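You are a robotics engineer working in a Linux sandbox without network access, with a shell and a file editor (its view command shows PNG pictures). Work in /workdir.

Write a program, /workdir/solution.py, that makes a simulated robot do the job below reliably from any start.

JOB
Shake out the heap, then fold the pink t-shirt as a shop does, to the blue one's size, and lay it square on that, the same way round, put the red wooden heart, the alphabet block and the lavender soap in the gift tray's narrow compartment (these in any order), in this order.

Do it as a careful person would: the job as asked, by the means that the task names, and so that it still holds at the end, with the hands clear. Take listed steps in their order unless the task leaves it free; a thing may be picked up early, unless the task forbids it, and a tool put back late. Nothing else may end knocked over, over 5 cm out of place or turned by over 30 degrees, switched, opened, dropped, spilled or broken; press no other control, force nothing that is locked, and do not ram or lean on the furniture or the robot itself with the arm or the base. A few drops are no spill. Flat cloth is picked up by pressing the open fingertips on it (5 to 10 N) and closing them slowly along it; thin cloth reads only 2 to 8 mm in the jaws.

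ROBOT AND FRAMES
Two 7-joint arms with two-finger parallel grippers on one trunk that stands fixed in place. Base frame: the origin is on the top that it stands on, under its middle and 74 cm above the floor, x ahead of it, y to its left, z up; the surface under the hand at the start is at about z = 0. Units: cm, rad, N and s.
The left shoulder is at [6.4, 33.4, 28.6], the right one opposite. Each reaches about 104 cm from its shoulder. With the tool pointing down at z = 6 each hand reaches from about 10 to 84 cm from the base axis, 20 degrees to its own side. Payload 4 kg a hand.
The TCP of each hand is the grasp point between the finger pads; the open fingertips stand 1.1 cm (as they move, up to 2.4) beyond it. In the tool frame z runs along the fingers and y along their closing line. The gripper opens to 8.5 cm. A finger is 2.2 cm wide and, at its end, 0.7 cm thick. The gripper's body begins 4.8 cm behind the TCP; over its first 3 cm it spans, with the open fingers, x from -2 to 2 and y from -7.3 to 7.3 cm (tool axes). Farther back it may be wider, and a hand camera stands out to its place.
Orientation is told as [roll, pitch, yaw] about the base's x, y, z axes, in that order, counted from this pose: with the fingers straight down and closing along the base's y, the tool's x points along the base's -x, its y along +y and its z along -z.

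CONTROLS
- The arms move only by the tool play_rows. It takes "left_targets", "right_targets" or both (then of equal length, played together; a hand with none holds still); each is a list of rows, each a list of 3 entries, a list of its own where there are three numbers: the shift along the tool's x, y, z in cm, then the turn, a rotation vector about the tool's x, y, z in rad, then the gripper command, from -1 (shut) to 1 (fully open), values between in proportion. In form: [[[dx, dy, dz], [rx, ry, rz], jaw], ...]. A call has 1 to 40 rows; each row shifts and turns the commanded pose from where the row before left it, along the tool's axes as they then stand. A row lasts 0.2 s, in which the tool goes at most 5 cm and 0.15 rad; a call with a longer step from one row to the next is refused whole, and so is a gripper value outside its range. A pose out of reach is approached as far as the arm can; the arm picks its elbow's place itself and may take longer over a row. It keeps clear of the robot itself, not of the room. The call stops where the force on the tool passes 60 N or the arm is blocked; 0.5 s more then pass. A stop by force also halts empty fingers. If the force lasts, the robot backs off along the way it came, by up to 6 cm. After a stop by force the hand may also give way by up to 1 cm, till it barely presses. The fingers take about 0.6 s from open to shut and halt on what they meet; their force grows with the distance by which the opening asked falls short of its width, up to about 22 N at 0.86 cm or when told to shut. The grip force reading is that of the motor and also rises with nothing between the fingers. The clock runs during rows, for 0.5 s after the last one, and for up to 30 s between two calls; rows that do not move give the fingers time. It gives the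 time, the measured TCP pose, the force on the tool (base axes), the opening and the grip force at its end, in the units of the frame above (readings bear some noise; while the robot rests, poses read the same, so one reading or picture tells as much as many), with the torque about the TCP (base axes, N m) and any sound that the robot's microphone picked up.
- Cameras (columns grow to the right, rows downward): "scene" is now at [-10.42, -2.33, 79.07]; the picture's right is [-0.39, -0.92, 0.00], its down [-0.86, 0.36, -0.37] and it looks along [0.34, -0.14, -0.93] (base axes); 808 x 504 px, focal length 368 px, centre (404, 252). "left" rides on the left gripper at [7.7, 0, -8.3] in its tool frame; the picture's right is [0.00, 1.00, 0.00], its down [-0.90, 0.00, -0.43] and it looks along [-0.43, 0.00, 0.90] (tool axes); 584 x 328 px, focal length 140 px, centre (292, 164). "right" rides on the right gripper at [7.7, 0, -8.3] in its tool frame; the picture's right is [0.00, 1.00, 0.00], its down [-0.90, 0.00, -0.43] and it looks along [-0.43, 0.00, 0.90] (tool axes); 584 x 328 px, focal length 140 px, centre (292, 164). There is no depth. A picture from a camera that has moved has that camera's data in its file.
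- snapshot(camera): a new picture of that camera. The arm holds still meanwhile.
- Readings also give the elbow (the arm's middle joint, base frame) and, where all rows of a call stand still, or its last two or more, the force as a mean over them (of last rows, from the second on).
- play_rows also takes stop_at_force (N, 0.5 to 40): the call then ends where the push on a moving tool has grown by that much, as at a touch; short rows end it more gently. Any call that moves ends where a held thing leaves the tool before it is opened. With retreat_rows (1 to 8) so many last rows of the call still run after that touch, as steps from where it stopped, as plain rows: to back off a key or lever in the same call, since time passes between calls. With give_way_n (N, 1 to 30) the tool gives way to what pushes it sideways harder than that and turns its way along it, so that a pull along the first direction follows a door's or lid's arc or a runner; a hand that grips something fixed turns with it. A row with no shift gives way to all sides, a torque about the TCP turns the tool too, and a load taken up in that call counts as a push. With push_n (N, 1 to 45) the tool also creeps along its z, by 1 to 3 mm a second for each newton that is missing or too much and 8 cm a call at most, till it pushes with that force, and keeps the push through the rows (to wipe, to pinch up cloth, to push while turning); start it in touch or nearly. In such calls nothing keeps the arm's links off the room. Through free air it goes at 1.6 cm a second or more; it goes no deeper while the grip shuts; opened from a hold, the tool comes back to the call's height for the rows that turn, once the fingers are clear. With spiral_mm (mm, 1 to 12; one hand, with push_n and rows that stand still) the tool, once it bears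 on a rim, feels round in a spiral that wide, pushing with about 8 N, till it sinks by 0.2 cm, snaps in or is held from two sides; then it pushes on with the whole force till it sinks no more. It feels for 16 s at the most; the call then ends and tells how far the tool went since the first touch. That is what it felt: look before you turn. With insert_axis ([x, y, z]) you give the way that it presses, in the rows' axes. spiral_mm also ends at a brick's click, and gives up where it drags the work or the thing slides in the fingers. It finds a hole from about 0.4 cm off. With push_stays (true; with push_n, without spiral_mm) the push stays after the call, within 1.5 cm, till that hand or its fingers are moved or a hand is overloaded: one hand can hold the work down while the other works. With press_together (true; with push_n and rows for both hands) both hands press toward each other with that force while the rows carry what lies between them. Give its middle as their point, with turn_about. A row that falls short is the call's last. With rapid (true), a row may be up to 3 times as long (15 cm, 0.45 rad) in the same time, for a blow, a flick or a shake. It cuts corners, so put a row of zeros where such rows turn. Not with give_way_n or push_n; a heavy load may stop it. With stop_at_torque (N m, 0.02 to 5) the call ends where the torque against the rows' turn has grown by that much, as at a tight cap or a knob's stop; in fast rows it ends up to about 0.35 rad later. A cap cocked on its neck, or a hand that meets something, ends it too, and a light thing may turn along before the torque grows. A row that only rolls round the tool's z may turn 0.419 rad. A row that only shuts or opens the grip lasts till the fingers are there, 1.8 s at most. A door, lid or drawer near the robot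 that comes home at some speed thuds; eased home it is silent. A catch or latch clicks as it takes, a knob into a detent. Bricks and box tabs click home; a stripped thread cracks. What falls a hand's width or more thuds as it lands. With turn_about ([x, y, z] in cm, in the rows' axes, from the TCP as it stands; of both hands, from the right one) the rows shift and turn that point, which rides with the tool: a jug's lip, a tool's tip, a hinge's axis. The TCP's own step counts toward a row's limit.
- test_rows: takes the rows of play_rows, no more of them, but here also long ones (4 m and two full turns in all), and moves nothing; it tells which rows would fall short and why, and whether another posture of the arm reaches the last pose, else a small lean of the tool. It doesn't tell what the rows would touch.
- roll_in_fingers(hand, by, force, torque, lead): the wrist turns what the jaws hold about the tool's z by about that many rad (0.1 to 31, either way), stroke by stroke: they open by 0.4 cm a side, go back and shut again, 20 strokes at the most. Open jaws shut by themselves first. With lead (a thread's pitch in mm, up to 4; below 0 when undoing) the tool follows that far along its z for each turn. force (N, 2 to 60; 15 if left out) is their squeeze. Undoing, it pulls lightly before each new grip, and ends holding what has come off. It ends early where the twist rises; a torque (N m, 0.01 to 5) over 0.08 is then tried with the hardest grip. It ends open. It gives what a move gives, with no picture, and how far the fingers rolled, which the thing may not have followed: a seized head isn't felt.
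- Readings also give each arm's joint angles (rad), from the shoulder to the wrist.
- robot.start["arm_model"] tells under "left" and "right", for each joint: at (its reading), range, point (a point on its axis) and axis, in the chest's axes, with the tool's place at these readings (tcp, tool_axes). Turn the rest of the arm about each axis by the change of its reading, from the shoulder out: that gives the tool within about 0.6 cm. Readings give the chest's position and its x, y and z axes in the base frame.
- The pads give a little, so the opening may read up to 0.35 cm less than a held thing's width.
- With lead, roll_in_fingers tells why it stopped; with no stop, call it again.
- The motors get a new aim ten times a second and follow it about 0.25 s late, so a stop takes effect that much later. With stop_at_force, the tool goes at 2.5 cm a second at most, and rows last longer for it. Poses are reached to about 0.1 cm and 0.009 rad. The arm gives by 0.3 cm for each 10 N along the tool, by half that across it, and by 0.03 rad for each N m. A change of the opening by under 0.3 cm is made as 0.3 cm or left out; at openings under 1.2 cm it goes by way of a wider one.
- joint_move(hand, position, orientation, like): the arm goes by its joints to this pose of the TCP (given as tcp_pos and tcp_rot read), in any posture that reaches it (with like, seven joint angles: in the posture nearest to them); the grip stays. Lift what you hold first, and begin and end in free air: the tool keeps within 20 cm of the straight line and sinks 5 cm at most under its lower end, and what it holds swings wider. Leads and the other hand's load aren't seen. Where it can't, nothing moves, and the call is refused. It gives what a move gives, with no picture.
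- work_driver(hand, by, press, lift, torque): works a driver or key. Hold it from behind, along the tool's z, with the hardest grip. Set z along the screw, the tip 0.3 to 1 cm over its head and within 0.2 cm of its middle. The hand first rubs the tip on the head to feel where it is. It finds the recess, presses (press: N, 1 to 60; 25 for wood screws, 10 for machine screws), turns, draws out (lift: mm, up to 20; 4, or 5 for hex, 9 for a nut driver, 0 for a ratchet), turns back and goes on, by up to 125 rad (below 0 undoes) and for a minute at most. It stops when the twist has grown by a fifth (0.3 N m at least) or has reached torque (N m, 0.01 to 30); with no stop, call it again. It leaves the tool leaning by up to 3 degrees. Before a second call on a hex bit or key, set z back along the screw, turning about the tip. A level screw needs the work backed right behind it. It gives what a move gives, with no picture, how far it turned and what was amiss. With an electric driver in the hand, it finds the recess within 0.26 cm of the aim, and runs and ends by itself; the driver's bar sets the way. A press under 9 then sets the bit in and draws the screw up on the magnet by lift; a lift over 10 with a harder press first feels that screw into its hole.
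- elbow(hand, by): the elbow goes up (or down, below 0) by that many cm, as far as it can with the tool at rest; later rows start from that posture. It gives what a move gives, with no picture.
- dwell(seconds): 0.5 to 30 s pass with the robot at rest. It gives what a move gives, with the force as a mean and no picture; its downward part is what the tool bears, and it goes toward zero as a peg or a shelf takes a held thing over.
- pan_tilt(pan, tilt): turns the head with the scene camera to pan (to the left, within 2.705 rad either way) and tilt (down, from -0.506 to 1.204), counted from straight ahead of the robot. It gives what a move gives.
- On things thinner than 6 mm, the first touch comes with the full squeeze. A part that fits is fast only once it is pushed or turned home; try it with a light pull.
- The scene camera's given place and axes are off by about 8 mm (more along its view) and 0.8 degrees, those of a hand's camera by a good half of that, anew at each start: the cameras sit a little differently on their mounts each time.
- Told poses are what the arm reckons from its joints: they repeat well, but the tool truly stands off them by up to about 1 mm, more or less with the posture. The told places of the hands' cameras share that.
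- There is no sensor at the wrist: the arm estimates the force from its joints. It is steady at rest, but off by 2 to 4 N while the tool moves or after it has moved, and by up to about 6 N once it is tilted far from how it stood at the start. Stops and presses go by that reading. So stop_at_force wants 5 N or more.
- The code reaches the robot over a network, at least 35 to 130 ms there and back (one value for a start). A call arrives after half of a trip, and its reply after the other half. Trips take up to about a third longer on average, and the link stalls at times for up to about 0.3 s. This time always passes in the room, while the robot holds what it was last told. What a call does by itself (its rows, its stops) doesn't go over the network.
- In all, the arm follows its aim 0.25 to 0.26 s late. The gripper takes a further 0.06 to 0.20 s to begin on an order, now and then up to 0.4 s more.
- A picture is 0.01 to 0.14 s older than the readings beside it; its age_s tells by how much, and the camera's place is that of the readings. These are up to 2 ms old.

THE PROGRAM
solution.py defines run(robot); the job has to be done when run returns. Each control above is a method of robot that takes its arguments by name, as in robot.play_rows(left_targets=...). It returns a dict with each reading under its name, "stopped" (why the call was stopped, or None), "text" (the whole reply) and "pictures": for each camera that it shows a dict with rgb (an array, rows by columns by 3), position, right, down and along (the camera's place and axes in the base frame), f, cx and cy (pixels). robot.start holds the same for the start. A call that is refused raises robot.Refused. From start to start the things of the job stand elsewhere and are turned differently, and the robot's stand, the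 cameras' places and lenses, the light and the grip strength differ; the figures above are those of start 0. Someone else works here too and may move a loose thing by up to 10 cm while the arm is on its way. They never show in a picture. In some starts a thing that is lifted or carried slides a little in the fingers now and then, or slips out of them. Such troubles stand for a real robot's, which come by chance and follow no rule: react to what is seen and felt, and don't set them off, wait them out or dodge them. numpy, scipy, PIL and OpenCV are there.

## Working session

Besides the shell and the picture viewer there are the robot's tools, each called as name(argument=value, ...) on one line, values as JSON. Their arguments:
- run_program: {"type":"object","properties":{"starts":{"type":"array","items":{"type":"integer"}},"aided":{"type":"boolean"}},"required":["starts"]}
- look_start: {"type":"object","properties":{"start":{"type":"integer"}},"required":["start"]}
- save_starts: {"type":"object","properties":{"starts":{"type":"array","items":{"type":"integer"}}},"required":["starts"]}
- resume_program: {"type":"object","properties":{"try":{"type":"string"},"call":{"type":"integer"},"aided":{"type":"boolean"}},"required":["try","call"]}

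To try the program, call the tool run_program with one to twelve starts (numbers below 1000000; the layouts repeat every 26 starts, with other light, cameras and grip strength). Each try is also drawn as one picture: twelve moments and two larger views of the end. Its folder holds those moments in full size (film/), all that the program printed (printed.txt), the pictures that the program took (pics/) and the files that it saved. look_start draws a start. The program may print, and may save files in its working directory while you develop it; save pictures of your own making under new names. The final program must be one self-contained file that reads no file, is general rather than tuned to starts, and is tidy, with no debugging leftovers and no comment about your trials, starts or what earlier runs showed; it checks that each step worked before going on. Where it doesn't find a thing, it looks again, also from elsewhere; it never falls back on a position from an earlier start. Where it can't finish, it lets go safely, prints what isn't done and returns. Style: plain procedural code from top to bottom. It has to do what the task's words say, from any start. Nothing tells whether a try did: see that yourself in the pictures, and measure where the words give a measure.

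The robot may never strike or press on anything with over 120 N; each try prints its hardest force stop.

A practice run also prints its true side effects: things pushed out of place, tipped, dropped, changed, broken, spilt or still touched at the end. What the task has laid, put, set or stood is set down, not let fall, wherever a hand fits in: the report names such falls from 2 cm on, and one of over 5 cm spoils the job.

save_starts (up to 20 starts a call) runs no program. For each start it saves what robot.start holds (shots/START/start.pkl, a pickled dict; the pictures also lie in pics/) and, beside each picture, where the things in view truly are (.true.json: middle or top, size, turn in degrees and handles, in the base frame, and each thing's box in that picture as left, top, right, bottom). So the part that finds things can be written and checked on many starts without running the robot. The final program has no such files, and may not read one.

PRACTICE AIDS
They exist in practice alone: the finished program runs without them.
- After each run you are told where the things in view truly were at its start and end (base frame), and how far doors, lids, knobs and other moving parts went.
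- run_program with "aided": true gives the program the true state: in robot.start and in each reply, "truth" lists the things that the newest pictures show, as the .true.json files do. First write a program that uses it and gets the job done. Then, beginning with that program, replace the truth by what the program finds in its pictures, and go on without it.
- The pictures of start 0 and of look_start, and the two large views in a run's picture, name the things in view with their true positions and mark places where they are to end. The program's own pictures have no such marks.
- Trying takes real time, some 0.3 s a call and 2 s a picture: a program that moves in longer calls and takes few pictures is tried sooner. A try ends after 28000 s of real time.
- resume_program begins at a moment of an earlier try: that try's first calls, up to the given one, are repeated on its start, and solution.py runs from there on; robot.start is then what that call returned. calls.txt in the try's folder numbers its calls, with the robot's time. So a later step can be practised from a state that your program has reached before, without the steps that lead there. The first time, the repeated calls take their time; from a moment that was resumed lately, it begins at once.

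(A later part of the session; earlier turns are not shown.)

```bash
cd /workdir; cat src/a_head.py src/b_move.py
```

```text
"""Shake out the pink t-shirt, fold it, lay it on the blue one and fill the tray's narrow compartment.

Lengths are in cm and angles in rad, in the base frame. A frame on the table is (x, y, heading);
within it a point is (to the right, ahead). A shirt's frame has its origin in the middle of the
hem and heads toward the collar.
"""
import itertools

import cv2
import numpy as np
from scipy import ndimage
from scipy.spatial.distance import cdist
from scipy.spatial.transform import Rotation

SIDE = {"left": 1, "right": -1}
OTHER = {"left": "right", "right": "left"}
SHOULDER = {side: np.array([6.0, 33.0 * sign, 28.6]) for side, sign in SIDE.items()}
UPPER_ARM, FOREARM, HAND = 42.1, 31.4, 33.35  # the hand counts from the wrist to the shut fingertips
TIP = 2.4                                     # shut fingertips beyond the TCP
OPEN, PINCH_OPENING = 8.5, 4.0
UP = np.array([0.0, 0.0, 1.0])
FINGERS_DOWN = np.diag([-1.0, 1.0, -1.0])
CORNERS = np.array([(-1, -1), (1, -1), (1, 1), (-1, 1)])
TIME_FOR_SHIRT = 2400.0                       # s

now = {}  # the robot, its last readings, the hands' aims and what is known of the table


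class Trouble(Exception):
    """A step did not go as it should."""


# ---------------------------------------------------------------- geometry

def unit(v):
    v = np.asarray(v, float)
    return v / max(np.linalg.norm(v), 1e-9)


def wrap(angle, period=2 * np.pi):
    return (angle + period / 2) % period - period / 2


def bearing(v):
    return np.arctan2(v[1], v[0])


def ahead(heading):
    return np.array([np.cos(heading), np.sin(heading)])


def across(heading):
    return np.array([np.sin(heading), -np.cos(heading)])


def from_frame(points, frame):
    return frame[:2] + np.asarray(points, float) @ [across(frame[2]), ahead(frame[2])]


def to_frame(points, frame):
    return (np.asarray(points, float) - frame[:2]) @ np.c_[across(frame[2]), ahead(frame[2])]


# ---------------------------------------------------------------- moving the hands
# A hand's aim is [x, y, z of the fingertips, yaw, lean x, lean y, opening]. At yaw pi the jaws close
# along y and the camera is on the far side; the lean is the way, and the angle, that the wrist tilts.

def call(name, **arguments):
    try:
        reply = getattr(now["robot"], name)(**arguments)
    except now["robot"].Refused as refusal:
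        raise Trouble(refusal)
    if "left_tcp_pos" in reply:
        now["reading"] = reply
    return reply


def reading(side, name):
    return np.array(now["reading"][side + "_" + name])


def clock():
    return now["reading"]["clock"]


def holds(side, least=0.1):
    return now["aim"][side][6] == 0 and reading(side, "opening") > least


def measured_pose(side):
    turn = Rotation.from_euler("xyz", reading(side, "tcp_rot")).as_matrix()
    return reading(side, "tcp_pos"), turn @ FINGERS_DOWN


def fingertips(side):
    position, axes = measured_pose(side)
    return position + TIP * axes[:, 2]


def jaw(opening):
    return float(np.clip(2 * opening / OPEN - 1, -1, 1))


def wrist_way(lean):
    angle = np.linalg.norm(lean)
    return np.r_[unit(lean) * np.sin(angle), np.cos(angle)]


def natural_yaw(side, wrist):
    return np.pi + bearing(wrist - SHOULDER[side])


def nearest_x(side, y, radius):
    """The least x at which a place keeps a given distance from the upright through a shoulder."""
    return SHOULDER[side][0] + np.sqrt(max(radius ** 2 - (y - SHOULDER[side][1]) ** 2, 0))


def kept_in_reach(side, aim):
    """An aim moved forward as far as needed: high up, the wrist cannot come near the shoulder."""
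    return np.r_[max(aim[0], nearest_x(side, aim[1], np.interp(aim[2], [32, 44], [0, 32]))), aim[1:]]


def tool_axes(way, yaw):
    tilt = unit(np.cross(UP, way)) * np.arccos(np.clip(way[2], -1, 1))
    return (Rotation.from_rotvec(tilt) * Rotation.from_rotvec(UP * yaw)).as_matrix() @ FINGERS_DOWN


def reachable_axes(side, aim, outward=0.0):
    """Tool axes for an aim, leaned and turned back as far as the arm's joints need it."""
    tip, lean = aim[:3], aim[4:6] + [0, SIDE[side] * outward]
    for _ in range(3):
        wrist = tip + HAND * wrist_way(lean)
        missing = nearest_x(side, wrist[1], np.interp(wrist[2], [36, 53], [24.9, 35])) - wrist[0]
        lean = lean + [max(missing, 0) / HAND, 0]
    way, back = wrist_way(lean), SHOULDER[side] - tip
    length, back = np.linalg.norm(back), unit(back)
    least = min((length ** 2 + HAND ** 2 - 70.0 ** 2) / (2 * length * HAND), 1.0)
    if way @ back < least:
        way = back * least + unit(way - back * (way @ back)) * np.sqrt(1 - least ** 2)
    natural = natural_yaw(side, tip + HAND * way)
    return tool_axes(way, np.clip(aim[3], natural - 2.9, natural + 2.9))


def arm_spheres(side, aim, axes):
    """Middles and radii of spheres that cover an arm, with some room to spare."""
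    tip, (x, y, z) = aim[:3], axes.T
    shoulder, wrist = SHOULDER[side], tip - HAND * z
    span, line = np.linalg.norm(wrist - shoulder), unit(wrist - shoulder)
    along = min((UPPER_ARM ** 2 - FOREARM ** 2 + span ** 2) / (2 * span), UPPER_ARM)
    elbow = shoulder + line * along + unit(UP - line * line[2]) * np.sqrt(UPPER_ARM ** 2 - along ** 2)
    knuckle = y * (aim[6] / 3 + 3)
    links = [((*(shoulder - 25 * UP), 5.6), (*shoulder, 5.6)), ((*shoulder, 5.6), (*elbow, 7.0)),
             ((*elbow, 7.0), (*wrist, 5.6)), ((*wrist, 5.6), (*(tip - 17 * z), 5.4)),
             ((*(tip - 17 * z), 4.6), (*(tip - 9 * z), 4.6)),
             ((*(tip - 7 * z - knuckle), 2.0), (*(tip - 7 * z + knuckle), 2.0)),
             ((*(tip - 11 * z), 2.6), (*(tip - 11 * z + 7.7 * x), 2.6))]
    spheres = np.vstack([np.linspace(*link, 9) for link in links])
    return spheres[:, :3], spheres[:, 3]


def leftmost():
    """How far to the left a hand may go: only so far beyond the tray is the room known to be free."""
    return now["pile"][1] + 22 if "pile" in now else 46


def clear_axes(aims, moving):
    """Tool axes for both hands, the moving ones leaned apart till the arms clear each other.

    Also gives the lean that this took and the overlap that is left."""
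    best, most = None, {"left": max((leftmost() + 5 - aims["left"][1]) / HAND - aims["left"][5], 0), "right": 1}
    for outward in np.arange(0, 0.61, 0.04):
        axes = {side: reachable_axes(side, aims[side], min(outward, most[side]) * (side in moving)) for side in SIDE}
        (a, a_radii), (b, b_radii) = (arm_spheres(side, aims[side], axes[side]) for side in SIDE)
        overlap = max(0.0, -(cdist(a, b) - a_radii[:, None] - b_radii).min())
        if best is None or overlap < best[2] - 0.02:
            best = axes, outward, overlap
        if overlap == 0:
            break
    return best


def lift_needed(aim, axes, sweep=(0, 0)):
    """How far a hand must rise at an aim, and on a sweep through it, to clear what is on the table."""
    x, y, z = axes.T
    points = aim[:3] + np.vstack([CORNERS @ [1.1 * x, (aim[6] / 2 + 0.5) * y],
                                  CORNERS @ [2 * x, (aim[6] / 3 + 4.5) * y] - 6.5 * z,
                                  CORNERS @ [2 * x, 2 * y] + 7.7 * x - 9.2 * z])
    places = points[:, :2] + np.linspace(-1, 1, 7)[:, None, None] * sweep
    return max((at_places(now["height"], places) - points[:, 2]).max(), 0)


def planned_axes(plan):
    """As clear_axes, for aims of one hand or both; an empty hand with no aim counts as out of the way."""
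    away = {side: np.array([40, 75 * sign, 30, np.pi, 0, 0, 0]) for side, sign in SIDE.items()}
    return clear_axes({side: plan.get(side, now["aim"][side] if holds(side) else away[side]) for side in SIDE}, plan)


def strain(plan):
    """How badly aims for one hand or both suit the arms."""
    axes, _, total = planned_axes(plan)
    for side, aim in plan.items():
        total += Rotation.from_matrix(tool_axes(wrist_way(aim[4:6]), aim[3]).T @ axes[side]).magnitude()
        total += 0.04 * abs(aim[3] - natural_yaw(side, aim[:3])) + 0.2 * lift_needed(aim, axes[side])
    return total


def jaw_tilt(plan):
    """How far from level the fingertips stand at the first aims of a plan; tilted jaws miss flat cloth."""
    axes = planned_axes({side: aims[0] for side, aims in plan.items()})[0]
    return max(abs(axes[side][2, 1]) for side in plan)


def aim_at(xy, z, closing, lean=(0, 0)):
    """The aim of a shut hand whose jaws close along a heading."""
    return np.r_[xy, z, closing + np.pi / 2, lean, 0]


def easiest(plans, handicap=0.0):
    """Of plans that each list aims for one hand or both, the easiest for the arms; later ones may bear a handicap.

    A hand may be turned half round throughout. Gives the plan's number, its aims and their strain."""
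    best = None
    for number, plan in enumerate(plans):
        turns = [[turn for turn in np.pi * np.arange(-3, 4)
                  if abs(aims[0][3] + turn - natural_yaw(side, aims[0][:3])) < 2.7] for side, aims in plan.items()]
        for choice in itertools.product(*turns):
            turned = {side: np.array(plan[side]) + np.eye(7)[3] * turn for side, turn in zip(plan, choice)}
            total = (np.mean([strain(dict(zip(turned, aims))) for aims in zip(*turned.values())])
                     + 3 * jaw_tilt(turned) + handicap * number)
            if best is None or total < best[2]:
                best = number, turned, total
    if best is None:
        raise Trouble("the hands cannot take hold there")
    return best


def to(xy=None, z=None, yaw=None, lean=None, opening=None, rows=1):
    """A waypoint; what is left out stays as it is."""
    x, y = (None, None) if xy is None else xy
    lean_x, lean_y = (None, None) if lean is None else lean
    return np.array([x, y, z, yaw, lean_x, lean_y, opening], float), rows


def rows_between(start, end, opening, count):
    turn = Rotation.from_matrix(start[1].T @ end[1]).as_rotvec() / count
    rows = []
    for k in range(count):
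        axes = start[1] @ Rotation.from_rotvec(turn * k).as_matrix()
        rows.append([(axes.T @ (end[0] - start[0]) / count).tolist(), turn.tolist(), jaw(opening)])
    return rows


def move(paths, step=4.5, may_stop=False, **options):
    """Play waypoints for one hand or for both together, over what is in their way; gives why it stopped."""
    aims = dict(now["aim"])
    most = clear_axes(aims, paths)[2] + 4
    poses = {side: measured_pose(side) for side in paths}
    rows = {side: [] for side in paths}
    for waypoints in zip(*paths.values()):
        starts = {side: aims[side] for side in paths}
        ways = {side: np.nan_to_num(waypoint - aims[side]) for side, (waypoint, _) in zip(paths, waypoints)}
        count = int(np.ceil(max([least for _, least in waypoints]
                                + [np.linalg.norm(way[:3]) / step * 1.04 for way in ways.values()]
                                + [np.linalg.norm(way[3:6]) / 0.135 for way in ways.values()])))
        for share in np.linspace(0, 1, count + 1)[1:]:
            aims.update({s: kept_in_reach(s, starts[s] + share * ways[s]) for s in paths})
            axes, _, overlap = clear_axes(aims, paths)
            if overlap > 1: now['overlap'] = max(now.get('overlap', 0), overlap)  #dbg
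            if overlap > most:
                raise Trouble("the arms would meet")
            tips = {s: aims[s][:3] + UP * lift_needed(aims[s], axes[s], ways[s][:2] / count) for s in paths}
            nexts = {s: (tips[s] - TIP * axes[s][:, 2], axes[s]) for s in paths}
            parts = max(max(np.linalg.norm(nexts[s][0] - poses[s][0]) / (step * 1.05), 0.5,
                            Rotation.from_matrix(poses[s][1].T @ axes[s]).magnitude() / 0.148) for s in paths)
            for side in paths:
                rows[side] += rows_between(poses[side], nexts[side], aims[side][6], int(np.ceil(parts)))
            poses = nexts
    for first in range(0, len(rows[side]), 40):
        stopped = call("play_rows", **{s + "_targets": rows[s][first:first + 40] for s in paths}, **options)["stopped"]
        if stopped:
            break
    short = max(np.linalg.norm(fingertips(side) - tips[side]) for side in paths)
    for side in paths:
        now["aim"][side] = np.r_[fingertips(side) if stopped or short > 2.0 else tips[side], aims[side][3:]]
    if 'overlap' in now: log('overlap', now.pop('overlap'))  #dbg
    if stopped and not may_stop or not stopped and short > 1.0: log('SHORT', short, [(s, reading(s, 'elbow'), np.round(reading(s, 'joint angles'), 2).tolist(), fingertips(s)) for s in SIDE], now['reading']['text'][:300])  #dbg
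    if stopped and not may_stop or not stopped and short > 2.0:
        raise Trouble(stopped or "a hand fell short by %.0f cm" % short)
    return stopped


def lower(side):
    """Lower a hand till it touches or is as low as it may be there; gives how far above that it stopped."""
    aim = now["aim"][side] * [1, 1, 0, 1, 1, 1, 1]
    move({side: [to(z=0)]}, may_stop=True, stop_at_force=7)
    return fingertips(side)[2] - lift_needed(aim, measured_pose(side)[1])


def rise(side, z):
    """A waypoint straight up to at least a height."""
    return to(z=max(now["aim"][side][2], z))


def parted(places):
    """Places for both hands, drawn apart sideways so that the arms can pass each other."""
    gap = max(26 - places["left"][1] + places["right"][1], 0) / 2
    return {side: places[side][:2] + [0, sign * gap] for side, sign in SIDE.items()}


def travel(goals, z):
    """Raise empty hands to a height and take them to waypoints; two pass each other well apart."""
    paths = {side: [rise(side, z), goal] for side, goal in goals.items()}
    if len(goals) == 2:
        starts, ends = parted(now["aim"]), parted({side: goal[0] for side, goal in goals.items()})
        for side, (goal, _) in goals.items():
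            paths[side][1:1] = [to(starts[side]), (np.r_[ends[side], goal[2:]], 1)]
    move(paths)


def aside(side, *places, z=30.0):
    """The waypoint at which an empty hand is up and out of the way of places."""
    y = SIDE[side] * max([15] + [SIDE[side] * place[1] + 27 for place in places])
    return to([42, min(y, leftmost())], z, np.pi, (0, 0), PINCH_OPENING)


def step_aside(side, *places, z=30.0):
    travel({side: aside(side, *places, z=z)}, 14)


def nearer_hand(place):
    return "left" if place[1] > 0 else "right"


def take_posture():
    """Bring both arms into their working posture, high over the table with the elbows up."""
    waiting = ["right", "left", "right"]
    for side in waiting:
        aim = np.array([44.0, 30.0 * SIDE[side], 38.0, np.pi, 0, 0, OPEN])
        if np.linalg.norm(fingertips(side) - aim[:3]) > 0.5 or side not in now["aim"]:
            try:
                call("joint_move", hand=side, position=(aim[:3] + TIP * UP).tolist(), orientation=[0, 0, np.pi],
                     like=[0.08, 0.2, 0, 1.3, 0, 1.6, -0.08])
            except Trouble:
                continue
        now["aim"][side] = aim
    if len(now["aim"]) < 2:
        raise Trouble("an arm does not reach its working posture")
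    move({side: [to(opening=OPEN)] for side in SIDE})
```

```bash
cd /workdir; cat src/c_see.py src/d_table.py src/e_grip.py src/dbg.py
```

```text
# ---------------------------------------------------------------- seeing
# Colours are told as three tones, counted from the table's: rosy (red and blue against green),
# warm (red against blue) and light. A top view holds them for each cell of a level plane.

CELL = 0.25
GRID = np.dstack(np.meshgrid(np.arange(0, 64, CELL), np.arange(-84, 92, CELL), indexing="ij"))


def project(picture, points):
    rays = points - picture["position"]
    depth = np.maximum(rays @ picture["along"], 1e-3)
    return (picture["cx"] - 0.5 + picture["f"] * (rays @ picture["right"]) / depth,
            picture["cy"] - 0.5 + picture["f"] * (rays @ picture["down"]) / depth)


def tones_at(picture, places, z):
    """The tones that a picture shows at an array of places at height z; NaN where it shows none."""
    u, v = project(picture, np.dstack([places, np.broadcast_to(z, places.shape[:2])]))
    return cv2.remap(picture["tones"], u.astype(np.float32), v.astype(np.float32), cv2.INTER_LINEAR,
                     borderValue=(np.nan,) * 3)


def at_places(view, places):
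    cells = np.clip(np.rint((places - GRID[0, 0]) / CELL).astype(int), 0, np.array(view.shape) - 1)
    return view[cells[..., 0], cells[..., 1]]


def add_tones(picture, camera):
    rgb = cv2.GaussianBlur(picture["rgb"].astype(np.float32), (0, 0), 0.8) + 4
    red, green, blue = np.log(rgb).transpose(2, 0, 1)
    picture["tones"] = np.dstack([red + blue - 2 * green, red - blue, np.log(rgb.mean(2))])
    if camera not in now["tint"]:
        middle = (abs(GRID[..., 0] - 30) < 20) & (abs(GRID[..., 1]) < 35)
        now["tint"][camera] = np.nanmedian(tones_at(picture, GRID, 0)[middle], axis=0)
    picture["tones"] -= now["tint"][camera]
    return picture


def view_axes(picture):
    return np.array([picture["right"], picture["down"], picture["along"]])


def look(side):
    picture = call("snapshot", camera=side)["pictures"][side]
    picture["position"] = picture["position"] + now["offset"].get(side, np.zeros(3)) @ view_axes(picture)
    return add_tones(picture, side)


def camera_offset(pictures, position, axes):
    """How far a hand's camera sits from its told place, along its own axes, by where it shows the open fingertips."""
    picture = pictures[-1]
    dark = np.max([each["tones"][..., 2] for each in pictures], axis=0) < -0.75
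    v, u = (np.indices(dark.shape) + 0.5 - np.reshape([picture["cy"], picture["cx"]], (2, 1, 1))) / picture["f"]
    inner, top = [], []
    for sign in (-1, 1):
        labels = ndimage.label(dark & (abs(v - 0.24) < 0.18) & (abs(sign * u - 0.4) < 0.25))[0]
        finger = labels == np.bincount(labels[labels > 0], minlength=1).argmax()
        inner.append(sign * (sign * u[finger]).min())
        top.append(v[finger].min())
    edges = position + np.array([(-1.1, 0, 0.75), (1.1, 0, 0.75)]) @ axes.T
    near, far = (edges - picture["position"]) @ view_axes(picture).T
    depth = OPEN / (inner[1] - inner[0])
    forward = near[2] - depth
    return np.array([near[0] - np.mean(inner) * depth, far[1] - np.mean(top) * (far[2] - forward), forward])


def find_cameras():
    """Note where both hands' cameras truly sit; of pictures from several places, only the fingers are dark in all."""
    pictures = {side: [] for side in SIDE}
    for x, y in ((44, 30), (52, 19), (52, 34)):
        move({side: [to([x, y * sign], 38)] for side, sign in SIDE.items()})
        for side in SIDE:
            pictures[side].append(look(side))
    for side in SIDE:
        offset = camera_offset(pictures[side], *measured_pose(side))
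        log('camera mm', side, offset * 10)  #dbg
        if (abs(offset) < [1.5, 1.5, 2.5]).all():
            now["offset"][side] = offset


def hover(place, z, side=None, upright=True):
    """A picture from a hand held over a place, with the other hand out of its way.

    Near its shoulder a hand has to lean and then sees little ahead; an upright one stays farther out."""
    side = side or nearer_hand(place)
    over = [max(place[0] - 3, upright * nearest_x(side, place[1], np.interp(z, [3, 20], [25.5, 35])), 18), place[1]]
    travel({side: to(over, z, np.pi, (0, 0), OPEN), OTHER[side]: aside(OTHER[side], place)}, 14)
    picture = look(side)
    keep('hover', {k: v for k, v in picture.items() if k != 'tones'}, side)  #dbg
    return picture


def is_pink(tones):
    rosy, warm, light = np.moveaxis(tones, -1, 0)
    return (rosy > 0.16) & (rosy < 0.65) & (warm < 0.7 * rosy - 0.02) & (warm > -0.3) & (light > -1.5)


def is_blue(tones):
    rosy, warm, light = np.moveaxis(tones, -1, 0)
    return (warm < -0.34) & (rosy > -0.07) & (rosy < 0.25) & (light > -0.7)


def is_green(tones):
    rosy, warm, light = np.moveaxis(tones, -1, 0)
    return (rosy < -0.11) & (warm < -0.12) & (light < -0.1) & (light > -1.2)


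def patches(mask, least):
    """The patches of a top view's mask of at least that area, with their holes filled, largest first."""
    labels, count = ndimage.label(ndimage.binary_opening(mask, np.ones((3, 3))))
    areas = np.bincount(labels.ravel(), minlength=count + 1)[1:] * CELL ** 2
    return [ndimage.binary_fill_holes(labels == k + 1) for k in np.argsort(-areas) if areas[k] >= least]


def distance_from(mask):
    """For each cell its distance from a mask, below zero inside it."""
    return (ndimage.distance_transform_edt(~mask) - ndimage.distance_transform_edt(mask)) * CELL


def box_around(points, heading):
    """The frame nearest to a heading, and the size, of the smallest rectangle around points."""
    middle, _, degrees = cv2.minAreaRect(points.astype(np.float32))
    frame = np.r_[middle, heading + wrap(np.radians(degrees) - heading, np.pi / 2)]
    return frame, np.ptp(to_frame(points, frame), axis=0)
# ---------------------------------------------------------------- the table

TRAY, BOARD, PILE = np.array([23.0, 32.0]), np.array([10.0, 26.0]), np.array([16.3, 17.8])
TRAY_FROM_PILE, COMPARTMENT_FROM_TRAY = 4.3, 11.8  # both toward the collar
DIVIDER = -7.85
NEAR_LIMIT, FAR_LIMIT = 15.0, 55.0                # of where both hands can work on cloth
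PILE_TOP, RIM_TOP, BOARD_TOP = 4.5, 2.6, 0.8


def within(frame, size):
    return (abs(to_frame(GRID, frame)) < np.asarray(size) / 2).all(axis=-1)


def tray_of(pile):
    return np.r_[from_frame([0, -TRAY_FROM_PILE], pile), pile[2]]


def tray_edge():
    """How far to the right the tray reaches."""
    return from_frame(CORNERS * TRAY / 2, tray_of(now["pile"]))[:, 1].min()


def find_pile(picture, covered=False):
    """Frame of the pile's middle, heading away from its collars; it may be covered with the pink shirt."""
    tones = tones_at(picture, GRID, PILE_TOP - 0.5 + covered)
    for patch in patches(is_blue(tones) | is_pink(tones) & covered, 180):
        frame, size = box_around(GRID[patch], 0.0)
        if patch.sum() * CELL ** 2 > 0.82 * size.prod() and abs(size - 17).max() < 3:
            return frame
    return None


def find_board(picture):
    """Frame of the board's middle, heading along it."""
    green = ndimage.binary_closing(is_green(tones_at(picture, GRID, BOARD_TOP)), np.ones((5, 5)))
    for patch in patches(green, 120):
        frame, size = box_around(GRID[patch], 0.0)
        if abs(np.sort(size) - BOARD).max() < 3.5:
            return frame + [0, 0, np.pi / 2 * (size[0] > size[1])]
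    return None


def first_found(find, pictures):
    return next((found for found in map(find, pictures) if found is not None), None)


def survey():
    """Find the pile, the board, the heap and the table's edges, from high up and then from elsewhere."""
    pictures = []
    for x, y in ((44, 30), (36, 16), (40, 46)):
        move({side: [to([x, y * sign], 38)] for side, sign in SIDE.items()})
        pictures += [look(side) for side in SIDE]
        keep('survey', *[{k: v for k, v in p.items() if k != 'tones'} for p in pictures[-2:]])  #dbg
        pile = first_found(find_pile, pictures[::2] + pictures[1::2])
        board = first_found(find_board, pictures[1::2] + pictures[::2])
        heaps = [patch for patch in (pink_patch(picture, 3.0) for picture in pictures) if patch is not None]
        if pile is not None and board is not None and heaps:
            break
    else:
        raise Trouble("the blue shirt, the board or the pink shirt is not in sight")
    bare = np.zeros(GRID.shape[:2], bool)
    for picture in pictures:
        tones = tones_at(picture, GRID, 0)
        rosy, warm, light = np.moveaxis(tones, -1, 0)
        bare |= (abs(rosy) < 0.12) & (warm > -0.33) & (warm < 0.2) & (light > -0.6) | is_pink(tones)
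    bare |= within(board, BOARD + 5) | within(tray_of(pile), TRAY + 6)
    off_table = ndimage.binary_opening(~bare, np.ones((9, 9)), border_value=1) | (GRID[..., 0] > FAR_LIMIT)
    now.update(pile=pile, tray=tray_of(pile), board=board, board_home=board, off_table=off_table,
               shirt=GRID[max(heaps, key=np.sum)].mean(0))


def map_heights(*things):
    """Note how low a hand may go at each cell, given things as (frame, size, least height)."""
    now["height"] = np.full(GRID.shape[:2], 0.15)
    for frame, size, height in things:
        now["height"] = np.maximum(now["height"], height * within(frame, size))


def map_table(board_margin=0.0):
    """Note for work on cloth each cell's height, its room to the nearest thing and how bad it is to lay cloth there."""
    board, tray = now["board"], tray_of(now["pile"])
    map_heights((board, BOARD + 2, BOARD_TOP + 0.5), (board, BOARD - 2, BOARD_TOP + 4.2),
                (tray, TRAY + 2, RIM_TOP + 0.6), (now["pile"], PILE + 2, PILE_TOP + 0.5))
    on_board, on_tray = within(board, BOARD + 2 * board_margin), within(tray, TRAY)
    cost = 10.0 * now["off_table"]
    cost[on_board], cost[on_tray], cost[within(board, BOARD - 4)] = 1.0, 2.5, 5.0
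    cost[GRID[..., 0] < NEAR_LIMIT] = 3.0
    now.update(room=distance_from(within(board, BOARD) | on_tray),
               cost=ndimage.gaussian_filter(cost, 1.5 / CELL, mode="nearest"))


def filled(outline, spacing=2.0):
    """Evenly spaced points inside an outline."""
    low, high = outline.min(0), outline.max(0)
    points = np.dstack(np.meshgrid(*[np.linspace(a + 0.3, b - 0.3, int((b - a) / spacing) + 1)
                                     for a, b in zip(low, high)])).reshape(-1, 2)
    return points[[cv2.pointPolygonTest(outline.astype(np.float32), tuple(p), False) >= 0 for p in points]]


def free_place(outline, headings, to_pinch=()):
    """The frame in which an outline lies freest, with room for a finger at the places to be pinched.

    Among equals it is near the middle of the work and near the first heading. Also gives its cost."""
    points = filled(outline)
    centre = points.mean(0)
    middles = np.dstack(np.meshgrid(np.arange(24, 46.0), np.arange(-26, 32.0))).reshape(-1, 2)
    best = None
    for heading in headings:
        cloth, fingers = (middles[:, None] + from_frame(np.reshape(part, (-1, 2)) - centre, np.array([0, 0, heading]))
                          for part in (points, to_pinch))
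        cramp = np.maximum(4 - at_places(now["room"], fingers), 0)
        costs = (at_places(now["cost"], cloth).mean(1) + 0.008 * (cramp ** 2).sum(1)
                 + 0.06 * abs(wrap(heading - headings[0])) + 2e-4 * ((middles - now["middle"]) ** 2).sum(1))
        if best is None or costs.min() < best[1]:
            best = np.r_[from_frame(-centre, np.r_[middles[costs.argmin()], heading]), heading], costs.min()
    return best


def around(heading, spread):
    """Headings within a spread of one, that one first."""
    return heading + np.r_[0, np.linspace(-spread, spread, 2 * int(spread / 0.08) + 1)]
# ---------------------------------------------------------------- taking hold of cloth and letting go

def edge_seen(side, edge, outward):
    """The cloth's edge as the hand over it sees it."""
    steps = np.arange(-3.0, 3.0, 0.1)
    places = edge + steps[:, None, None] * outward + np.linspace(-0.9, 0.9, 7)[:, None] * across(bearing(outward))
    rosy, warm, light = np.moveaxis(tones_at(look(side), places, 0.6), -1, 0)
    pink = ((rosy > 0.17) & (warm < rosy + 0.15) & (light > -1.5)).mean(axis=1) > 0.4  # also in the hand's shadow
    if not pink.any():
        raise Trouble("the cloth's edge is not where it was")
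    return edge if pink[-1] else edge + outward * steps[pink].max()


def press_and_shut(outwards):
    """Press the fingertips down and shut the jaws so that the finger on the cloth stays where it is."""
    rows = {}
    for side, outward in outwards.items():
        shift = (measured_pose(side)[1].T @ np.r_[-outward, 0] * PINCH_OPENING / 8).tolist()
        still = [0, 0, 0]
        rows[side + "_targets"] = ([[still, still, jaw(PINCH_OPENING)]] * 2
                                   + [[shift, still, jaw(PINCH_OPENING * k / 4)] for k in (3, 2, 1, 0)]
                                   + [[still, still, -1]])
    call("play_rows", push_n=7, **rows)
    for side in outwards:
        now["aim"][side][[0, 1, 2, 6]] = *fingertips(side), 0


def pinch_middle(edge, outward, bite):
    """Where the open jaws go to pinch an edge: farther in where a finger would come down on a thing."""
    for depth in np.arange(bite, bite + 7, 0.25):
        middle = edge + outward * (PINCH_OPENING / 2 - depth)
        if at_places(now["room"], middle + np.outer([-1, 1], outward) * (PINCH_OPENING / 2 + 0.3)).min() > 2.2:
            return middle
    raise Trouble("there is no room for a pinch")


def pinch(aims, outwards, bite=2.5):
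    """Pinch the cloth's edge at each hand's aim, and lift it a little."""
    waiting = list(aims)
    for depth in (bite, bite + 0.8):
        goals = {side: to(pinch_middle(aims[side][:2], outwards[side], depth), 8,
                          aims[side][3], aims[side][4:6], PINCH_OPENING) for side in waiting}
        if depth == bite:
            travel(goals, 8)
        else:
            move({side: [to(opening=PINCH_OPENING, rows=3), rise(side, 8), goals[side]] for side in waiting})
        edges = {side: edge_seen(side, aims[side][:2], outwards[side]) for side in waiting}
        move({side: [to(pinch_middle(edges[side], outwards[side], depth), 4.5), to(z=0.2, rows=2)]
              for side in waiting})
        if max(fingertips(side)[2] for side in waiting) > 2.4:
            raise Trouble("a thing is in the way of a pinch")
        press_and_shut({side: outwards[side] for side in waiting})
        move({side: [to(z=now["aim"][side][2] + 1.4, rows=2)] for side in waiting}, may_stop=True)
        waiting = [side for side in waiting if not holds(side, 0.19)]
        hands('pinched tilt %s' % np.array([measured_pose(s)[1][2, 1] * np.sign(measured_pose(s)[1][:2, 1] @ outwards[s]) * 100 for s in aims]))  #dbg
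        if not waiting:
            return
    let_go({side: -outwards[side] for side in aims})
    raise Trouble("a pinch took no cloth")


def let_go(ways, opening=1.8):
    """Open a little and sweep on along each hand's way, which unrolls the pinched edge; then rise."""
    paths = {}
    for side, way in ways.items():
        place, z = now["aim"][side][:2], now["aim"][side][2]
        paths[side] = [to(opening=opening, rows=3), to(place + 2.1 * way, z + 0.3, rows=3),
                       to(place + 3.5 * way, z + 1.4, rows=2), to(z=z + 8)]
    move(paths)


def shake(sides, stroke=(0, 0, -13)):
    paths = {}
    for side in sides:
        start = now["aim"][side][:3]
        paths[side] = [to(place[:2], place[2]) for place in [start + stroke, start + stroke, start, start] * 2]
    move(paths, step=14, rapid=True)


def pair_now():
    """Middle and span of the two hands, and the heading that has the left one on its left."""
    left, right = now["aim"]["left"][:2], now["aim"]["right"][:2]
    return (left + right) / 2, np.linalg.norm(left - right), wrap(bearing(left - right) - np.pi / 2)


def pair_places(middle, span, heading):
    return {side: middle - sign * span / 2 * across(heading) for side, sign in SIDE.items()}


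def carry_pair(middle, z, heading):
    """Lift what both hands hold and bring it, turning with it, over a place."""
    start, span, first = pair_now()
    yaws = {side: now["aim"][side][3] for side in SIDE}
    paths = {side: [rise(side, 13)] for side in SIDE}
    for share, height in zip(np.linspace(0, 1, 5), [0.7, 0.95, 1, 1, 1]):
        places = pair_places(start + share * (middle - start), span - 1, first + share * (heading - first))
        for side in SIDE:
            paths[side].append(to(places[side], z * height, yaws[side] + share * (heading - first), (0, 0)))
    move(paths)


def stretch(widest):
    """Draw the hands apart till the cloth between them is taut; gives their span."""
    middle, span, heading = pair_now()

    def set_span(width):
        move({side: [to(place)] for side, place in pair_places(middle, width, heading).items()})
        return (reading("left", "contact_force") - reading("right", "contact_force"))[:2] @ across(heading)

    span += 0.6
    slack, pull = set_span(span), 0
    while span < widest and pull < 6:
        span += 1.2
        pull = set_span(span) - slack
    set_span(span - 0.8)
    log('span', span, pull)  #dbg
    if not all(map(holds, SIDE)):
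        raise Trouble("the cloth slipped from a hand")
    return span
import os, pickle, time, builtins, sys
np.set_printoptions(precision=1, suppress=True, linewidth=220)
_log = open('log.txt', 'w', buffering=1) if 'runs' in os.getcwd() else sys.stdout
def log(*a):
    builtins.print("[%d %.0f]" % (now.get('n', 0), now['reading']['clock'] if 'reading' in now else 0), *[round(float(x), 2) if isinstance(x, (float, np.floating)) else x for x in a], file=_log)
_call = call
def call(name, **kw):
    now['n'] = now.get('n', 0) + 1
    r = _call(name, **kw)
    for t in r.get('truth') or []:
        now.setdefault('truth', {})[t['name']] = t
    if r.get('stopped') and 'stop_at_force' not in kw: log('STOP', r['stopped'])
    return r
def true(name):
    return next((t for n, t in now.get('truth', {}).items() if name in n), None)
def keep(tag, *things):
    pickle.dump((things, now.get('truth'), now.get('tint')), open("s%03d_%s.pkl" % (now['n'], tag), 'wb'))
def hands(tag):
    log(tag, *["%s:%s F%s o%s j3 %.2f" % (s[0], fingertips(s), reading(s, 'contact_force'), reading(s, 'opening'), reading(s, 'joint angles')[2]) for s in SIDE])
def score():
    t = true('pink')
    if not t or 'own_corners' not in t: return ''
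    return 'open %.2f top %.1f' % (t['lies_open'], t['top_z'])
def save_now():
    pickle.dump({k: v for k, v in now.items() if k not in ('robot', 'reading')}, open("n%03d.now" % now['n'], 'wb'))
def run_number():
    return int(os.getcwd().split('/')[-1][:3]) if 'runs' in os.getcwd() else int(os.environ.get('RUN', 0))
def aims_from_readings():
    call('dwell', seconds=0.5)
    for s in SIDE: now['aim'][s] = np.r_[fingertips(s), np.pi, 0, 0, reading(s, 'opening')]
```

```bash
cd /workdir; cat src/f_shape.py src/g_spread.py
```

```text
# ---------------------------------------------------------------- the pink shirt's shape

HALF_SHIRT = np.array([(12.8, 0), (12.8, 18.3), (16.2, 17.5), (20.3, 24.2), (11, 29.8), (5, 32.7), (2.5, 32.1)])
SHIRT = np.vstack([HALF_SHIRT, HALF_SHIRT[::-1] * [-1, 1]])
PRINT = np.array([0, 20.5])
HEM, BODY = 8.5, 14.0  # how far up the sides a fit goes; the body's also takes in the neck
CLEAN_HEM = 0.56       # the most by which the fit of a hem that lies flat misses
CLEAN_CORNER = 2.1     # the most that is missing at its corners
BACK_SEAM, FRONT_SEAM = (30.2, 0.075), (-2.0, -0.15)  # the collar's level and curve: lying flat, and on the pile


def pink_patch(picture, z=0.7):
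    found = patches(is_pink(tones_at(picture, GRID, z)), 40)
    return found[0] if found else None


def search_shirt():
    """Where the pink shirt lies, seen from high up with both hands and then from nearer."""
    for x, y in ((44, 30), (34, 18), (34, 48)):
        travel({side: to([x, y * sign], 38, np.pi, (0, 0), OPEN) for side, sign in SIDE.items()}, 20)
        found = [GRID[patch] for patch in (pink_patch(look(side), 3.0) for side in SIDE) if patch is not None]
        if found:
            return max(found, key=len).mean(0)
    raise Trouble("the pink shirt is not in sight")


def look_down(middle, z=30.0, height=0.7):
    """The shirt from straight above: its patch of a top view, and that view."""
    for _ in range(4):
        picture = hover(middle, z)
        patch = pink_patch(picture, height)
        seen = search_shirt() if patch is None else GRID[patch].mean(0)
        if patch is not None and np.linalg.norm(seen - middle) < 7:
            now["shirt"] = seen
            os.rename("s%03d_hover.pkl" % now['n'], "s%03d_down.pkl" % now['n'])  #dbg
            return patch, tones_at(picture, GRID, height)
        middle = seen
    raise Trouble("the pink shirt is not where it was seen")


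def fit(patch, part):
    """The frame in which a part of the flat shirt's outline matches a patch best, and by how much it misses."""
    points = np.dstack(np.meshgrid(np.arange(-15.75, 16, 1.5), np.arange(-2, 36, 1.5))).reshape(-1, 2)
    wanted = np.array([-cv2.pointPolygonTest(SHIRT.astype(np.float32), tuple(point), True) for point in points])
    used = (abs(wanted) < 2.4) & ((points[:, 1] < part) | (abs(points[:, 0]) < 9) & (part == BODY))
    centre = points[used].mean(0)
    points, wanted, outside = points[used] - centre, wanted[used], np.clip(distance_from(patch), -3, 3)
    middle, heading = GRID[patch].mean(0), 0.0
    for reach, shifts, swing, turns in ((15, 21, np.pi, 49), (1.5, 7, 0.15, 11), (0.5, 5, 0.03, 5)):
        middles = middle + np.dstack(np.meshgrid(*[np.linspace(-reach, reach, shifts)] * 2)).reshape(-1, 2)
        best = None
        for turn in heading + np.linspace(-swing, swing, turns):
            misses = at_places(outside, middles[:, None] + from_frame(points, np.array([0, 0, turn]))) - wanted
            errors = np.sqrt((misses ** 2).mean(1))
            if best is None or errors.min() < best[0]:
                best = errors.min(), middles[errors.argmin()], turn
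        error, middle, heading = best
    return np.r_[from_frame(-centre, np.r_[middle, heading]), wrap(heading)], error


def shows_print(patch, tones, frame):
    near = np.linalg.norm(GRID - from_frame(PRINT, frame), axis=-1) < 8
    return (near & ndimage.binary_erosion(patch, iterations=4) & ~is_pink(tones)).sum() * CELL ** 2 > 5


def roughness(patch, tones, middle):
    """How strongly creases show in a middle part of the cloth."""
    light = np.nan_to_num(tones[..., 2])
    creases = abs(ndimage.gaussian_filter(light, 0.3 / CELL) - ndimage.gaussian_filter(light, 1.0 / CELL))
    middle = middle & ndimage.binary_erosion(patch, iterations=8)
    return 100 * np.percentile(creases[middle], 97) if middle.any() else 99.0


def collar_seam(patch, tones, frame, level, curve):
    """The middle of the collar's seam, a dark arc near a level of a frame, and how dark it is."""
    light = ndimage.gaussian_filter(np.nan_to_num(tones[..., 2]), 0.7)
    lines = np.clip(ndimage.grey_closing(light, size=6) - light, 0, 0.2) * ndimage.binary_erosion(patch)
    xs = np.linspace(-4.4, 4.4, 15)
    arcs = np.array([np.c_[x + xs, level + y + slope * xs + curve * xs ** 2] for x, y, slope in
                     itertools.product(np.linspace(-4.5, 4.5, 37), np.linspace(-2.5, 2.5, 21), np.linspace(-0.12, 0.12, 5))])
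    darkness = at_places(lines, from_frame(arcs, frame)).mean(axis=1)
    return arcs[darkness.argmax(), len(xs) // 2], darkness.max()


def corner_missing(points, frame):
    """By how much the worse corner of the hem is tucked under."""
    x, y = to_frame(points, frame).T
    return HALF_SHIRT[0, 0] - min((x - y).max(), (-x - y).max())


def reach_of(points, axis, sign, at):
    """How far points reach along an axis, one way, where the other coordinate has a given value."""
    line = points[abs(points[:, 1 - axis] - at) < 0.6, axis]
    if not len(line):
        raise Trouble("the cloth has no edge where one should be")
    return sign * (sign * line).max()


def tip_of(points, start):
    """The point of the cloth farthest from a place, and the way it points."""
    distances = np.linalg.norm(points - start, axis=1)
    tip = points[distances > distances.max() - 0.4].mean(0)
    tip = points[np.linalg.norm(points - tip, axis=1).argmin()]
    return tip, unit(tip - points[np.linalg.norm(points - tip, axis=1) < 5].mean(0))


def armpit(patch):
    """The depth and the bottom of the deepest dent in a patch's outline, and its two ends, the nearer first."""
    outline = max(cv2.findContours(patch.astype(np.uint8), cv2.RETR_EXTERNAL, cv2.CHAIN_APPROX_NONE)[0], key=len)
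    dents = cv2.convexityDefects(outline, np.sort(cv2.convexHull(outline, returnPoints=False), axis=0))
    if dents is None:
        raise Trouble("the cloth has no outline")
    *marks, depth = dents[dents[:, 0, 3].argmax(), 0]
    *ends, pit = GRID[outline[marks, 0, 1], outline[marks, 0, 0]]
    return depth / 256 * CELL, pit, sorted(ends, key=lambda end: np.linalg.norm(end - pit))


def hem_below_armpit(patch):
    """The hem's frame, where a side seam runs from an armpit to a hem of about the right width; else None."""
    depth, pit, (_, corner) = armpit(patch)
    points, down = GRID[patch], unit(corner - pit)
    inward = across(bearing(down)) * np.sign((points.mean(0) - pit) @ across(bearing(down)))
    other = points[(points @ (down + inward)).argmax()]
    if depth < 2.8 or np.linalg.norm(corner - pit) < 13 or not 20 < np.linalg.norm(other - corner) < 28:
        return None
    up = across(bearing(other - corner))
    return np.r_[(corner + other) / 2, bearing(-up * np.sign(up @ down))]


def sleeves_by_armpit(patch):
    """The tips of both sleeves, where the shirt lies folded from one sleeve to the far hem corner; else None."""
    depth, pit, ends = armpit(patch)
    points = GRID[patch]
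    far = tip_of(points, pit)
    if depth < 2.8 or min(np.linalg.norm(far[0] - end) for end in ends) < 28:
        return None
    sleeve = min(ends, key=lambda end: at_places(distance_from(patch), np.linspace(end, far[0], 9)).mean())
    return far, tip_of(points[np.linalg.norm(points - sleeve, axis=1) < 6], pit + 0.2 * (far[0] - pit))
# ---------------------------------------------------------------- shaking the shirt out

HEM_END, COLLAR_END = -1, 1
HUNG_BY_CORNERS = np.array([(-19, 3), (19, 3), (13, -23), (-13, -23)], float)
HELD_AT = {HEM_END: 2.0, COLLAR_END: 27.0}  # how far up the shirt the hands hold it
SHOULDER_GRIP = 11.0
FOLD_PINCHES = [(sign * x, y) for sign in (-1, 1) for x, y in ((22, 23), (17, 23), (14.5, 2))]


def grab(points):
    """Take a fistful of the cloth near its middle, clear of other things; gives the hand that has it."""
    badness = np.linalg.norm(points - points.mean(0), axis=1) - 3 * np.clip(at_places(now["room"], points), 0, 7)
    place = points[badness.argmin()]
    side = nearer_hand(place)
    step_aside(OTHER[side], place)
    move({side: [rise(side, 16), to(place, 16, np.pi, (0, 0), OPEN), to(z=2.6)]})
    move({side: [to(opening=0, rows=4), to(z=now["aim"][side][2] + 4)]}, may_stop=True)
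    if not holds(side):
        move({side: [to(opening=PINCH_OPENING, rows=4)]})
        lower(side)
        press_and_shut({side: np.zeros(2)})
        move({side: [to(z=now["aim"][side][2] + 4)]}, may_stop=True)
    hands('grabbed')  #dbg
    if not holds(side):
        raise Trouble("the hand took no cloth")
    return side


def hanging_length(side):
    """How far the cloth hangs down from a hand, as the other hand sees it; a mere wad is hidden from there."""
    picture, tip = look(OTHER[side]), fingertips(side)
    level, drop = np.meshgrid(np.arange(-16, 16, CELL), np.arange(0, 43, CELL))
    places = tip[:2] + level[..., None] * across(bearing(tip - picture["position"]))
    found = patches(is_pink(tones_at(picture, places, tip[2] - drop)), 30)
    return np.clip(drop[found[0]].max() - 1, 14, 40) if found else 14


def lay_as_rope(side):
    """Shake what one hand holds and lay it down in a line, the lowest point first; gives the line's frame."""
    step_aside(OTHER[side], now["middle"], now["aim"][side], z=38)
    move({side: [to(z=30, lean=(0, 0)), to(z=43), to(now["middle"], 45, np.pi)]})
    shake([side])
    if hanging_length(side) < 24:
        shake([side], (0, -12 * SIDE[side], -4))
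        shake([side])
    length = hanging_length(side)
    outline = np.array([(-7, -6), (7, -6), (7, length - 6), (3, length + 2), (-3, length + 2), (-7, length - 6)])
    frame, _ = free_place(outline, around(SIDE[side] * 0.8, 0.8), [(-4, 0), (4, 0), (-4, 4), (4, 4)])
    move({side: [to(from_frame([0, -7], frame), length + 2), to(from_frame([0, length - 1], frame), 6)]})
    if not holds(side):
        raise Trouble("the cloth slipped from the hand")
    now["shirt"] = from_frame([0, length / 2], frame)
    log('rope', side, frame, 'hang', length)  #dbg
    return frame


def shake_heap():
    """Take the heap, shake it and lay it down beside the tray."""
    now["middle"] = np.array([36.0, np.clip(tray_edge() - 15, -12, 12)])
    map_table(board_margin=6)
    side = grab(GRID[look_down(now["shirt"], height=3.0)[0]])
    let_go({side: ahead(lay_as_rope(side)[2])}, PINCH_OPENING)


def look_beside(side, place):
    """The cloth around a place, seen by a free hand while the other still holds it."""
    y = SIDE[side] * max(SIDE[side] * place[1], SIDE[side] * now["aim"][OTHER[side]][1] + 16)
    move({side: [rise(side, 14), to([max(place[0] - 3, nearest_x(side, y, 35), 20), y], 30, np.pi, (0, 0), OPEN)]})
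    picture = look(side)
    keep('rope', {k: v for k, v in picture.items() if k != 'tones'}, side)  #dbg
    patch = pink_patch(picture)
    if patch is None:
        raise Trouble("the laid cloth is not in sight")
    return patch


def pinch_tips(tips):
    """Pinch a tip of the cloth with each hand: along the way it points, or askew where that suits the arm better."""
    aims, ways = {}, {}
    for side, (tip, outward) in tips.items():
        closings = bearing(outward) + np.array([0, -0.4, 0.4, -0.8, 0.8])
        number, plan, _ = easiest([{side: [aim_at(tip, 1, closing)]} for closing in closings], 0.04)
        aims[side], ways[side] = plan[side][0], ahead(closings[number])
    pinch(aims, ways, bite=2.3)


def pinch_a_corner(points):
    tip, outward = tip_of(points, points.mean(0))
    side = "left" if tip[1] > points[:, 1].mean() else "right"
    step_aside(OTHER[side], tip)
    pinch_tips({side: (tip, outward)})
    return side


def spread_between_hands():
    """Lift two held corners over a free place and draw them apart; gives that place and their span."""
    place, _ = min((free_place(HUNG_BY_CORNERS, around(way, 0.7), [(-13, -24), (0, -24), (13, -24)])
                    for way in (np.pi, 0)), key=lambda found: found[1])
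    carry_pair(from_frame([0, -11], place), 38, wrap(place[2], np.pi))
    return place, stretch(42)


def lay_down(frame, length):
    """Shake what both hands hold and lay it out, so that the held edge ends in the middle of a frame."""
    shake(SIDE)
    move({side: [to(place - ahead(frame[2]) * back * (length + 3), 0.8 + up * length)
                 for back, up in ((1, 1.03), (0.72, 0.82), (0.48, 0.53), (0.22, 0.2), (0, 0))]
          for side, place in pair_places(frame[:2], *pair_now()[1:]).items()})
    now["shirt"] = from_frame([0, -length / 2], frame)
    let_go({side: ahead(frame[2]) for side in SIDE})


def lay_by_corners(side):
    """Pass the shirt from hand to hand, each taking its lowest point, till two far corners are held; lay it out."""
    now["guesses"] = 0
    for _ in range(6):
        frame, other = lay_as_rope(side), OTHER[side]
        held = now["aim"][side][:2].copy()
        tip, outward = tip_of(GRID[look_beside(other, now["shirt"])], held + 10 * ahead(frame[2]))
        both = np.linalg.norm(tip - held) > 26
        if not both:
            let_go({side: ahead(frame[2])}, PINCH_OPENING)
            step_aside(side, tip)
        pinch_tips({other: (tip, outward)})
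        if both:
            place, span = spread_between_hands()
            if span > 33:
                return lay_down(place, 23)
            move({side: [to(opening=PINCH_OPENING, rows=4), to(z=43)]})
        side = other
    raise Trouble("no two far corners of the shirt came to hand")


def lay_by_sleeves(tips):
    pinch_tips(dict(zip(SIDE, sorted(tips, key=lambda tip: -tip[0][1]))))
    lay_down(spread_between_hands()[0], 25)


def ways_to_carry(grips, outward, frame, orders):
    """Plans for pinching two places of an edge and bringing them, spread, to a frame.

    With order 1 the first place ends on the frame's left. Each plan comes with the hands' heading."""
    plans, span = [], np.linalg.norm(grips[0] - grips[1])
    for order, (left, right) in itertools.product(orders, ((0, 1), (1, 0))):
        first = wrap(bearing(grips[left] - grips[right]) - np.pi / 2)
        last = wrap(frame[2] + (0 if (left == 0) == (order == 1) else np.pi))
        if max(abs(first), abs(last)) < 2.0:
            plan = {}
            for side, grip in (("left", grips[left]), ("right", grips[right])):
                closing = bearing(outward) + last - first
                plan[side] = [aim_at(grip, 1, bearing(outward))] + [
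                    aim_at(pair_places(from_frame([0, back], frame), span, last)[side], z, closing)
                    for back, z in ((-30, 30), (0, 1))]
            plans.append((plan, last, frame))
    return plans


def plan_lay(points, frame, end, face):
    """How to lay the shirt by its hem or its shoulders: the hands' aims, their last heading and the held edge's goal.

    It goes face down to the work place if its face (1 down, -1 up, 0 not known) and the arms allow that;
    else it goes sideways, whence they do."""
    local, outward = to_frame(points, frame), end * ahead(frame[2])
    sides = [sign * SHOULDER_GRIP if end == COLLAR_END else reach_of(local, 0, sign, 2.0) - sign * 1.8
             for sign in (-1, 1)]
    grips = from_frame([(x, reach_of(local, 1, end, x)) for x in sides], frame)
    home = np.r_[from_frame([0, HELD_AT[end]], now["place"]), now["place"][2] + np.pi * (end == HEM_END)]
    plans = ways_to_carry(grips, outward, home, [face * end] if face else [])
    if not plans or easiest([plan for plan, _, _ in plans])[2] > 1.3:
        found = [free_place(end * (SHIRT - [0, HELD_AT[end]]), around(way * np.pi / 2, 0.25), CORNERS * [11, 16.5] - [0, 13.5])
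                 for way in (1, -1)]
        plans = [plan for goal, cost in found if cost < min(cost for _, cost in found) + 0.1
                 for plan in ways_to_carry(grips, outward, goal, (1, -1))]
    number, aims, effort = easiest([plan for plan, _, _ in plans])
    now['lg'] = ('home' if plans[number][2] is home else 'side', 'strain', effort, 'tilt', jaw_tilt(aims))  #dbg
    return aims, *plans[number][1:]


def lay_by_end(points, frame, ends, face):
    """Take the shirt by the first of some ends that level jaws can pinch, shake it and lay it out.

    By any but the first it goes sideways, so that the first comes within easy reach."""
    for end in ends:
        aims, heading, goal = plan_lay(points, frame, end, face * (end == ends[0]))
        if jaw_tilt(aims) < 0.09:
            break
    log('lay_by_end', end, 'face', face, goal, 'heading', heading, *now['lg'])  #dbg
    now["end"], length = end, (end * (HELD_AT[end] - SHIRT[:, 1])).max()
    pinch({side: aims[side][0] for side in SIDE}, {side: end * ahead(frame[2]) for side in SIDE})
    carry_pair(from_frame([0, -length / 2], goal), length + 13, heading)
    stretch(37)
    lay_down(goal, length)


def lies_ready(patch, tones, frame, miss, neck):
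    """Whether the shirt lies smooth and square at the work place, with no sleeve or corner tucked in."""
    leeway, local = np.clip((now["lays"] - 4) / 6, 0, 1), to_frame(GRID[patch], frame)
    sleeves = local[abs(local[:, 1] - 23) < 4, 0]
    rough = roughness(patch, tones, within(np.r_[from_frame([0, 14.5], frame), frame[2]], [19, 22]))
    log('ready? miss', miss, 'rough', rough, 'sleeves', sleeves.min(), sleeves.max(), 'corner', corner_missing(GRID[patch], frame), 'neck', neck, 'leeway', leeway)  #dbg
    return (miss < 0.62 + 0.3 * leeway and rough < 3.9 + leeway and abs(neck[0]) < 2.4 + leeway
            and corner_missing(GRID[patch], frame) < CLEAN_CORNER + leeway
            and min(-sleeves.min(), sleeves.max()) > 14.8 - leeway and abs(wrap(frame[2] - now["place"][2])) < 0.35
            and np.linalg.norm(from_frame(PRINT, frame) - from_frame(PRINT, now["place"])) < 7)


def open_up(patch, face):
    """Lay a shirt that is not yet open by two neighbouring corners, if its outline shows them; else look for such."""
    points, (hem, hem_miss) = GRID[patch], fit(patch, HEM)
    now["guesses"] += 1
    if now["guesses"] <= 3 and len(points) * CELL ** 2 > 420:
        hem, sleeves = hem if hem_miss < CLEAN_HEM else hem_below_armpit(patch), sleeves_by_armpit(patch)
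        log('GUESS', 'clean' if hem_miss < CLEAN_HEM else 'pit' if hem is not None else 'sleeves' if sleeves else 'none')  #dbg
        if hem is not None:
            return lay_by_end(points, hem, [HEM_END], face)
        if sleeves is not None:
            return lay_by_sleeves(sleeves)
    lay_by_corners(pinch_a_corner(points))


def spread_out():
    """Shake the shirt and lay it out, again and again, till it lies ready; gives its frame and its points."""
    while clock() < now["deadline"]:
        patch, tones = look_down(now["shirt"])
        points, (body, body_miss), hem_miss = GRID[patch], fit(patch, BODY), fit(patch, HEM)[1]
        area, face = len(points) * CELL ** 2, -1 if shows_print(patch, tones, body) else 1
        log('STATE area %d body %.2f hem %.2f face %d' % (area, body_miss, hem_miss, face), body, score())  #dbg
        if now["failures"] >= 2 or at_places(now["room"], points.mean(0)) < 0:
            lay_by_corners(grab(points))
        elif area > 720 and body_miss < 1.0 or area > 800 and body_miss < 1.25:
            now.update(lays=now["lays"] + 1, guesses=0)
            neck = collar_seam(patch, tones, body, *BACK_SEAM)[0]
            if face == 1 and lies_ready(patch, tones, body, body_miss, neck):
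                return body - [0, 0, neck[0] / neck[1]], points
            clean = hem_miss < CLEAN_HEM and corner_missing(points, body) < CLEAN_CORNER + 0.4
            lay_by_end(points, body, [-now["end"], now["end"]] if clean else [COLLAR_END], face)
        else:
            open_up(patch, face if area > 720 and body_miss < 1.5 else 0)
        now["failures"] = 0
    raise Trouble("time ran out before the shirt lay flat")
```

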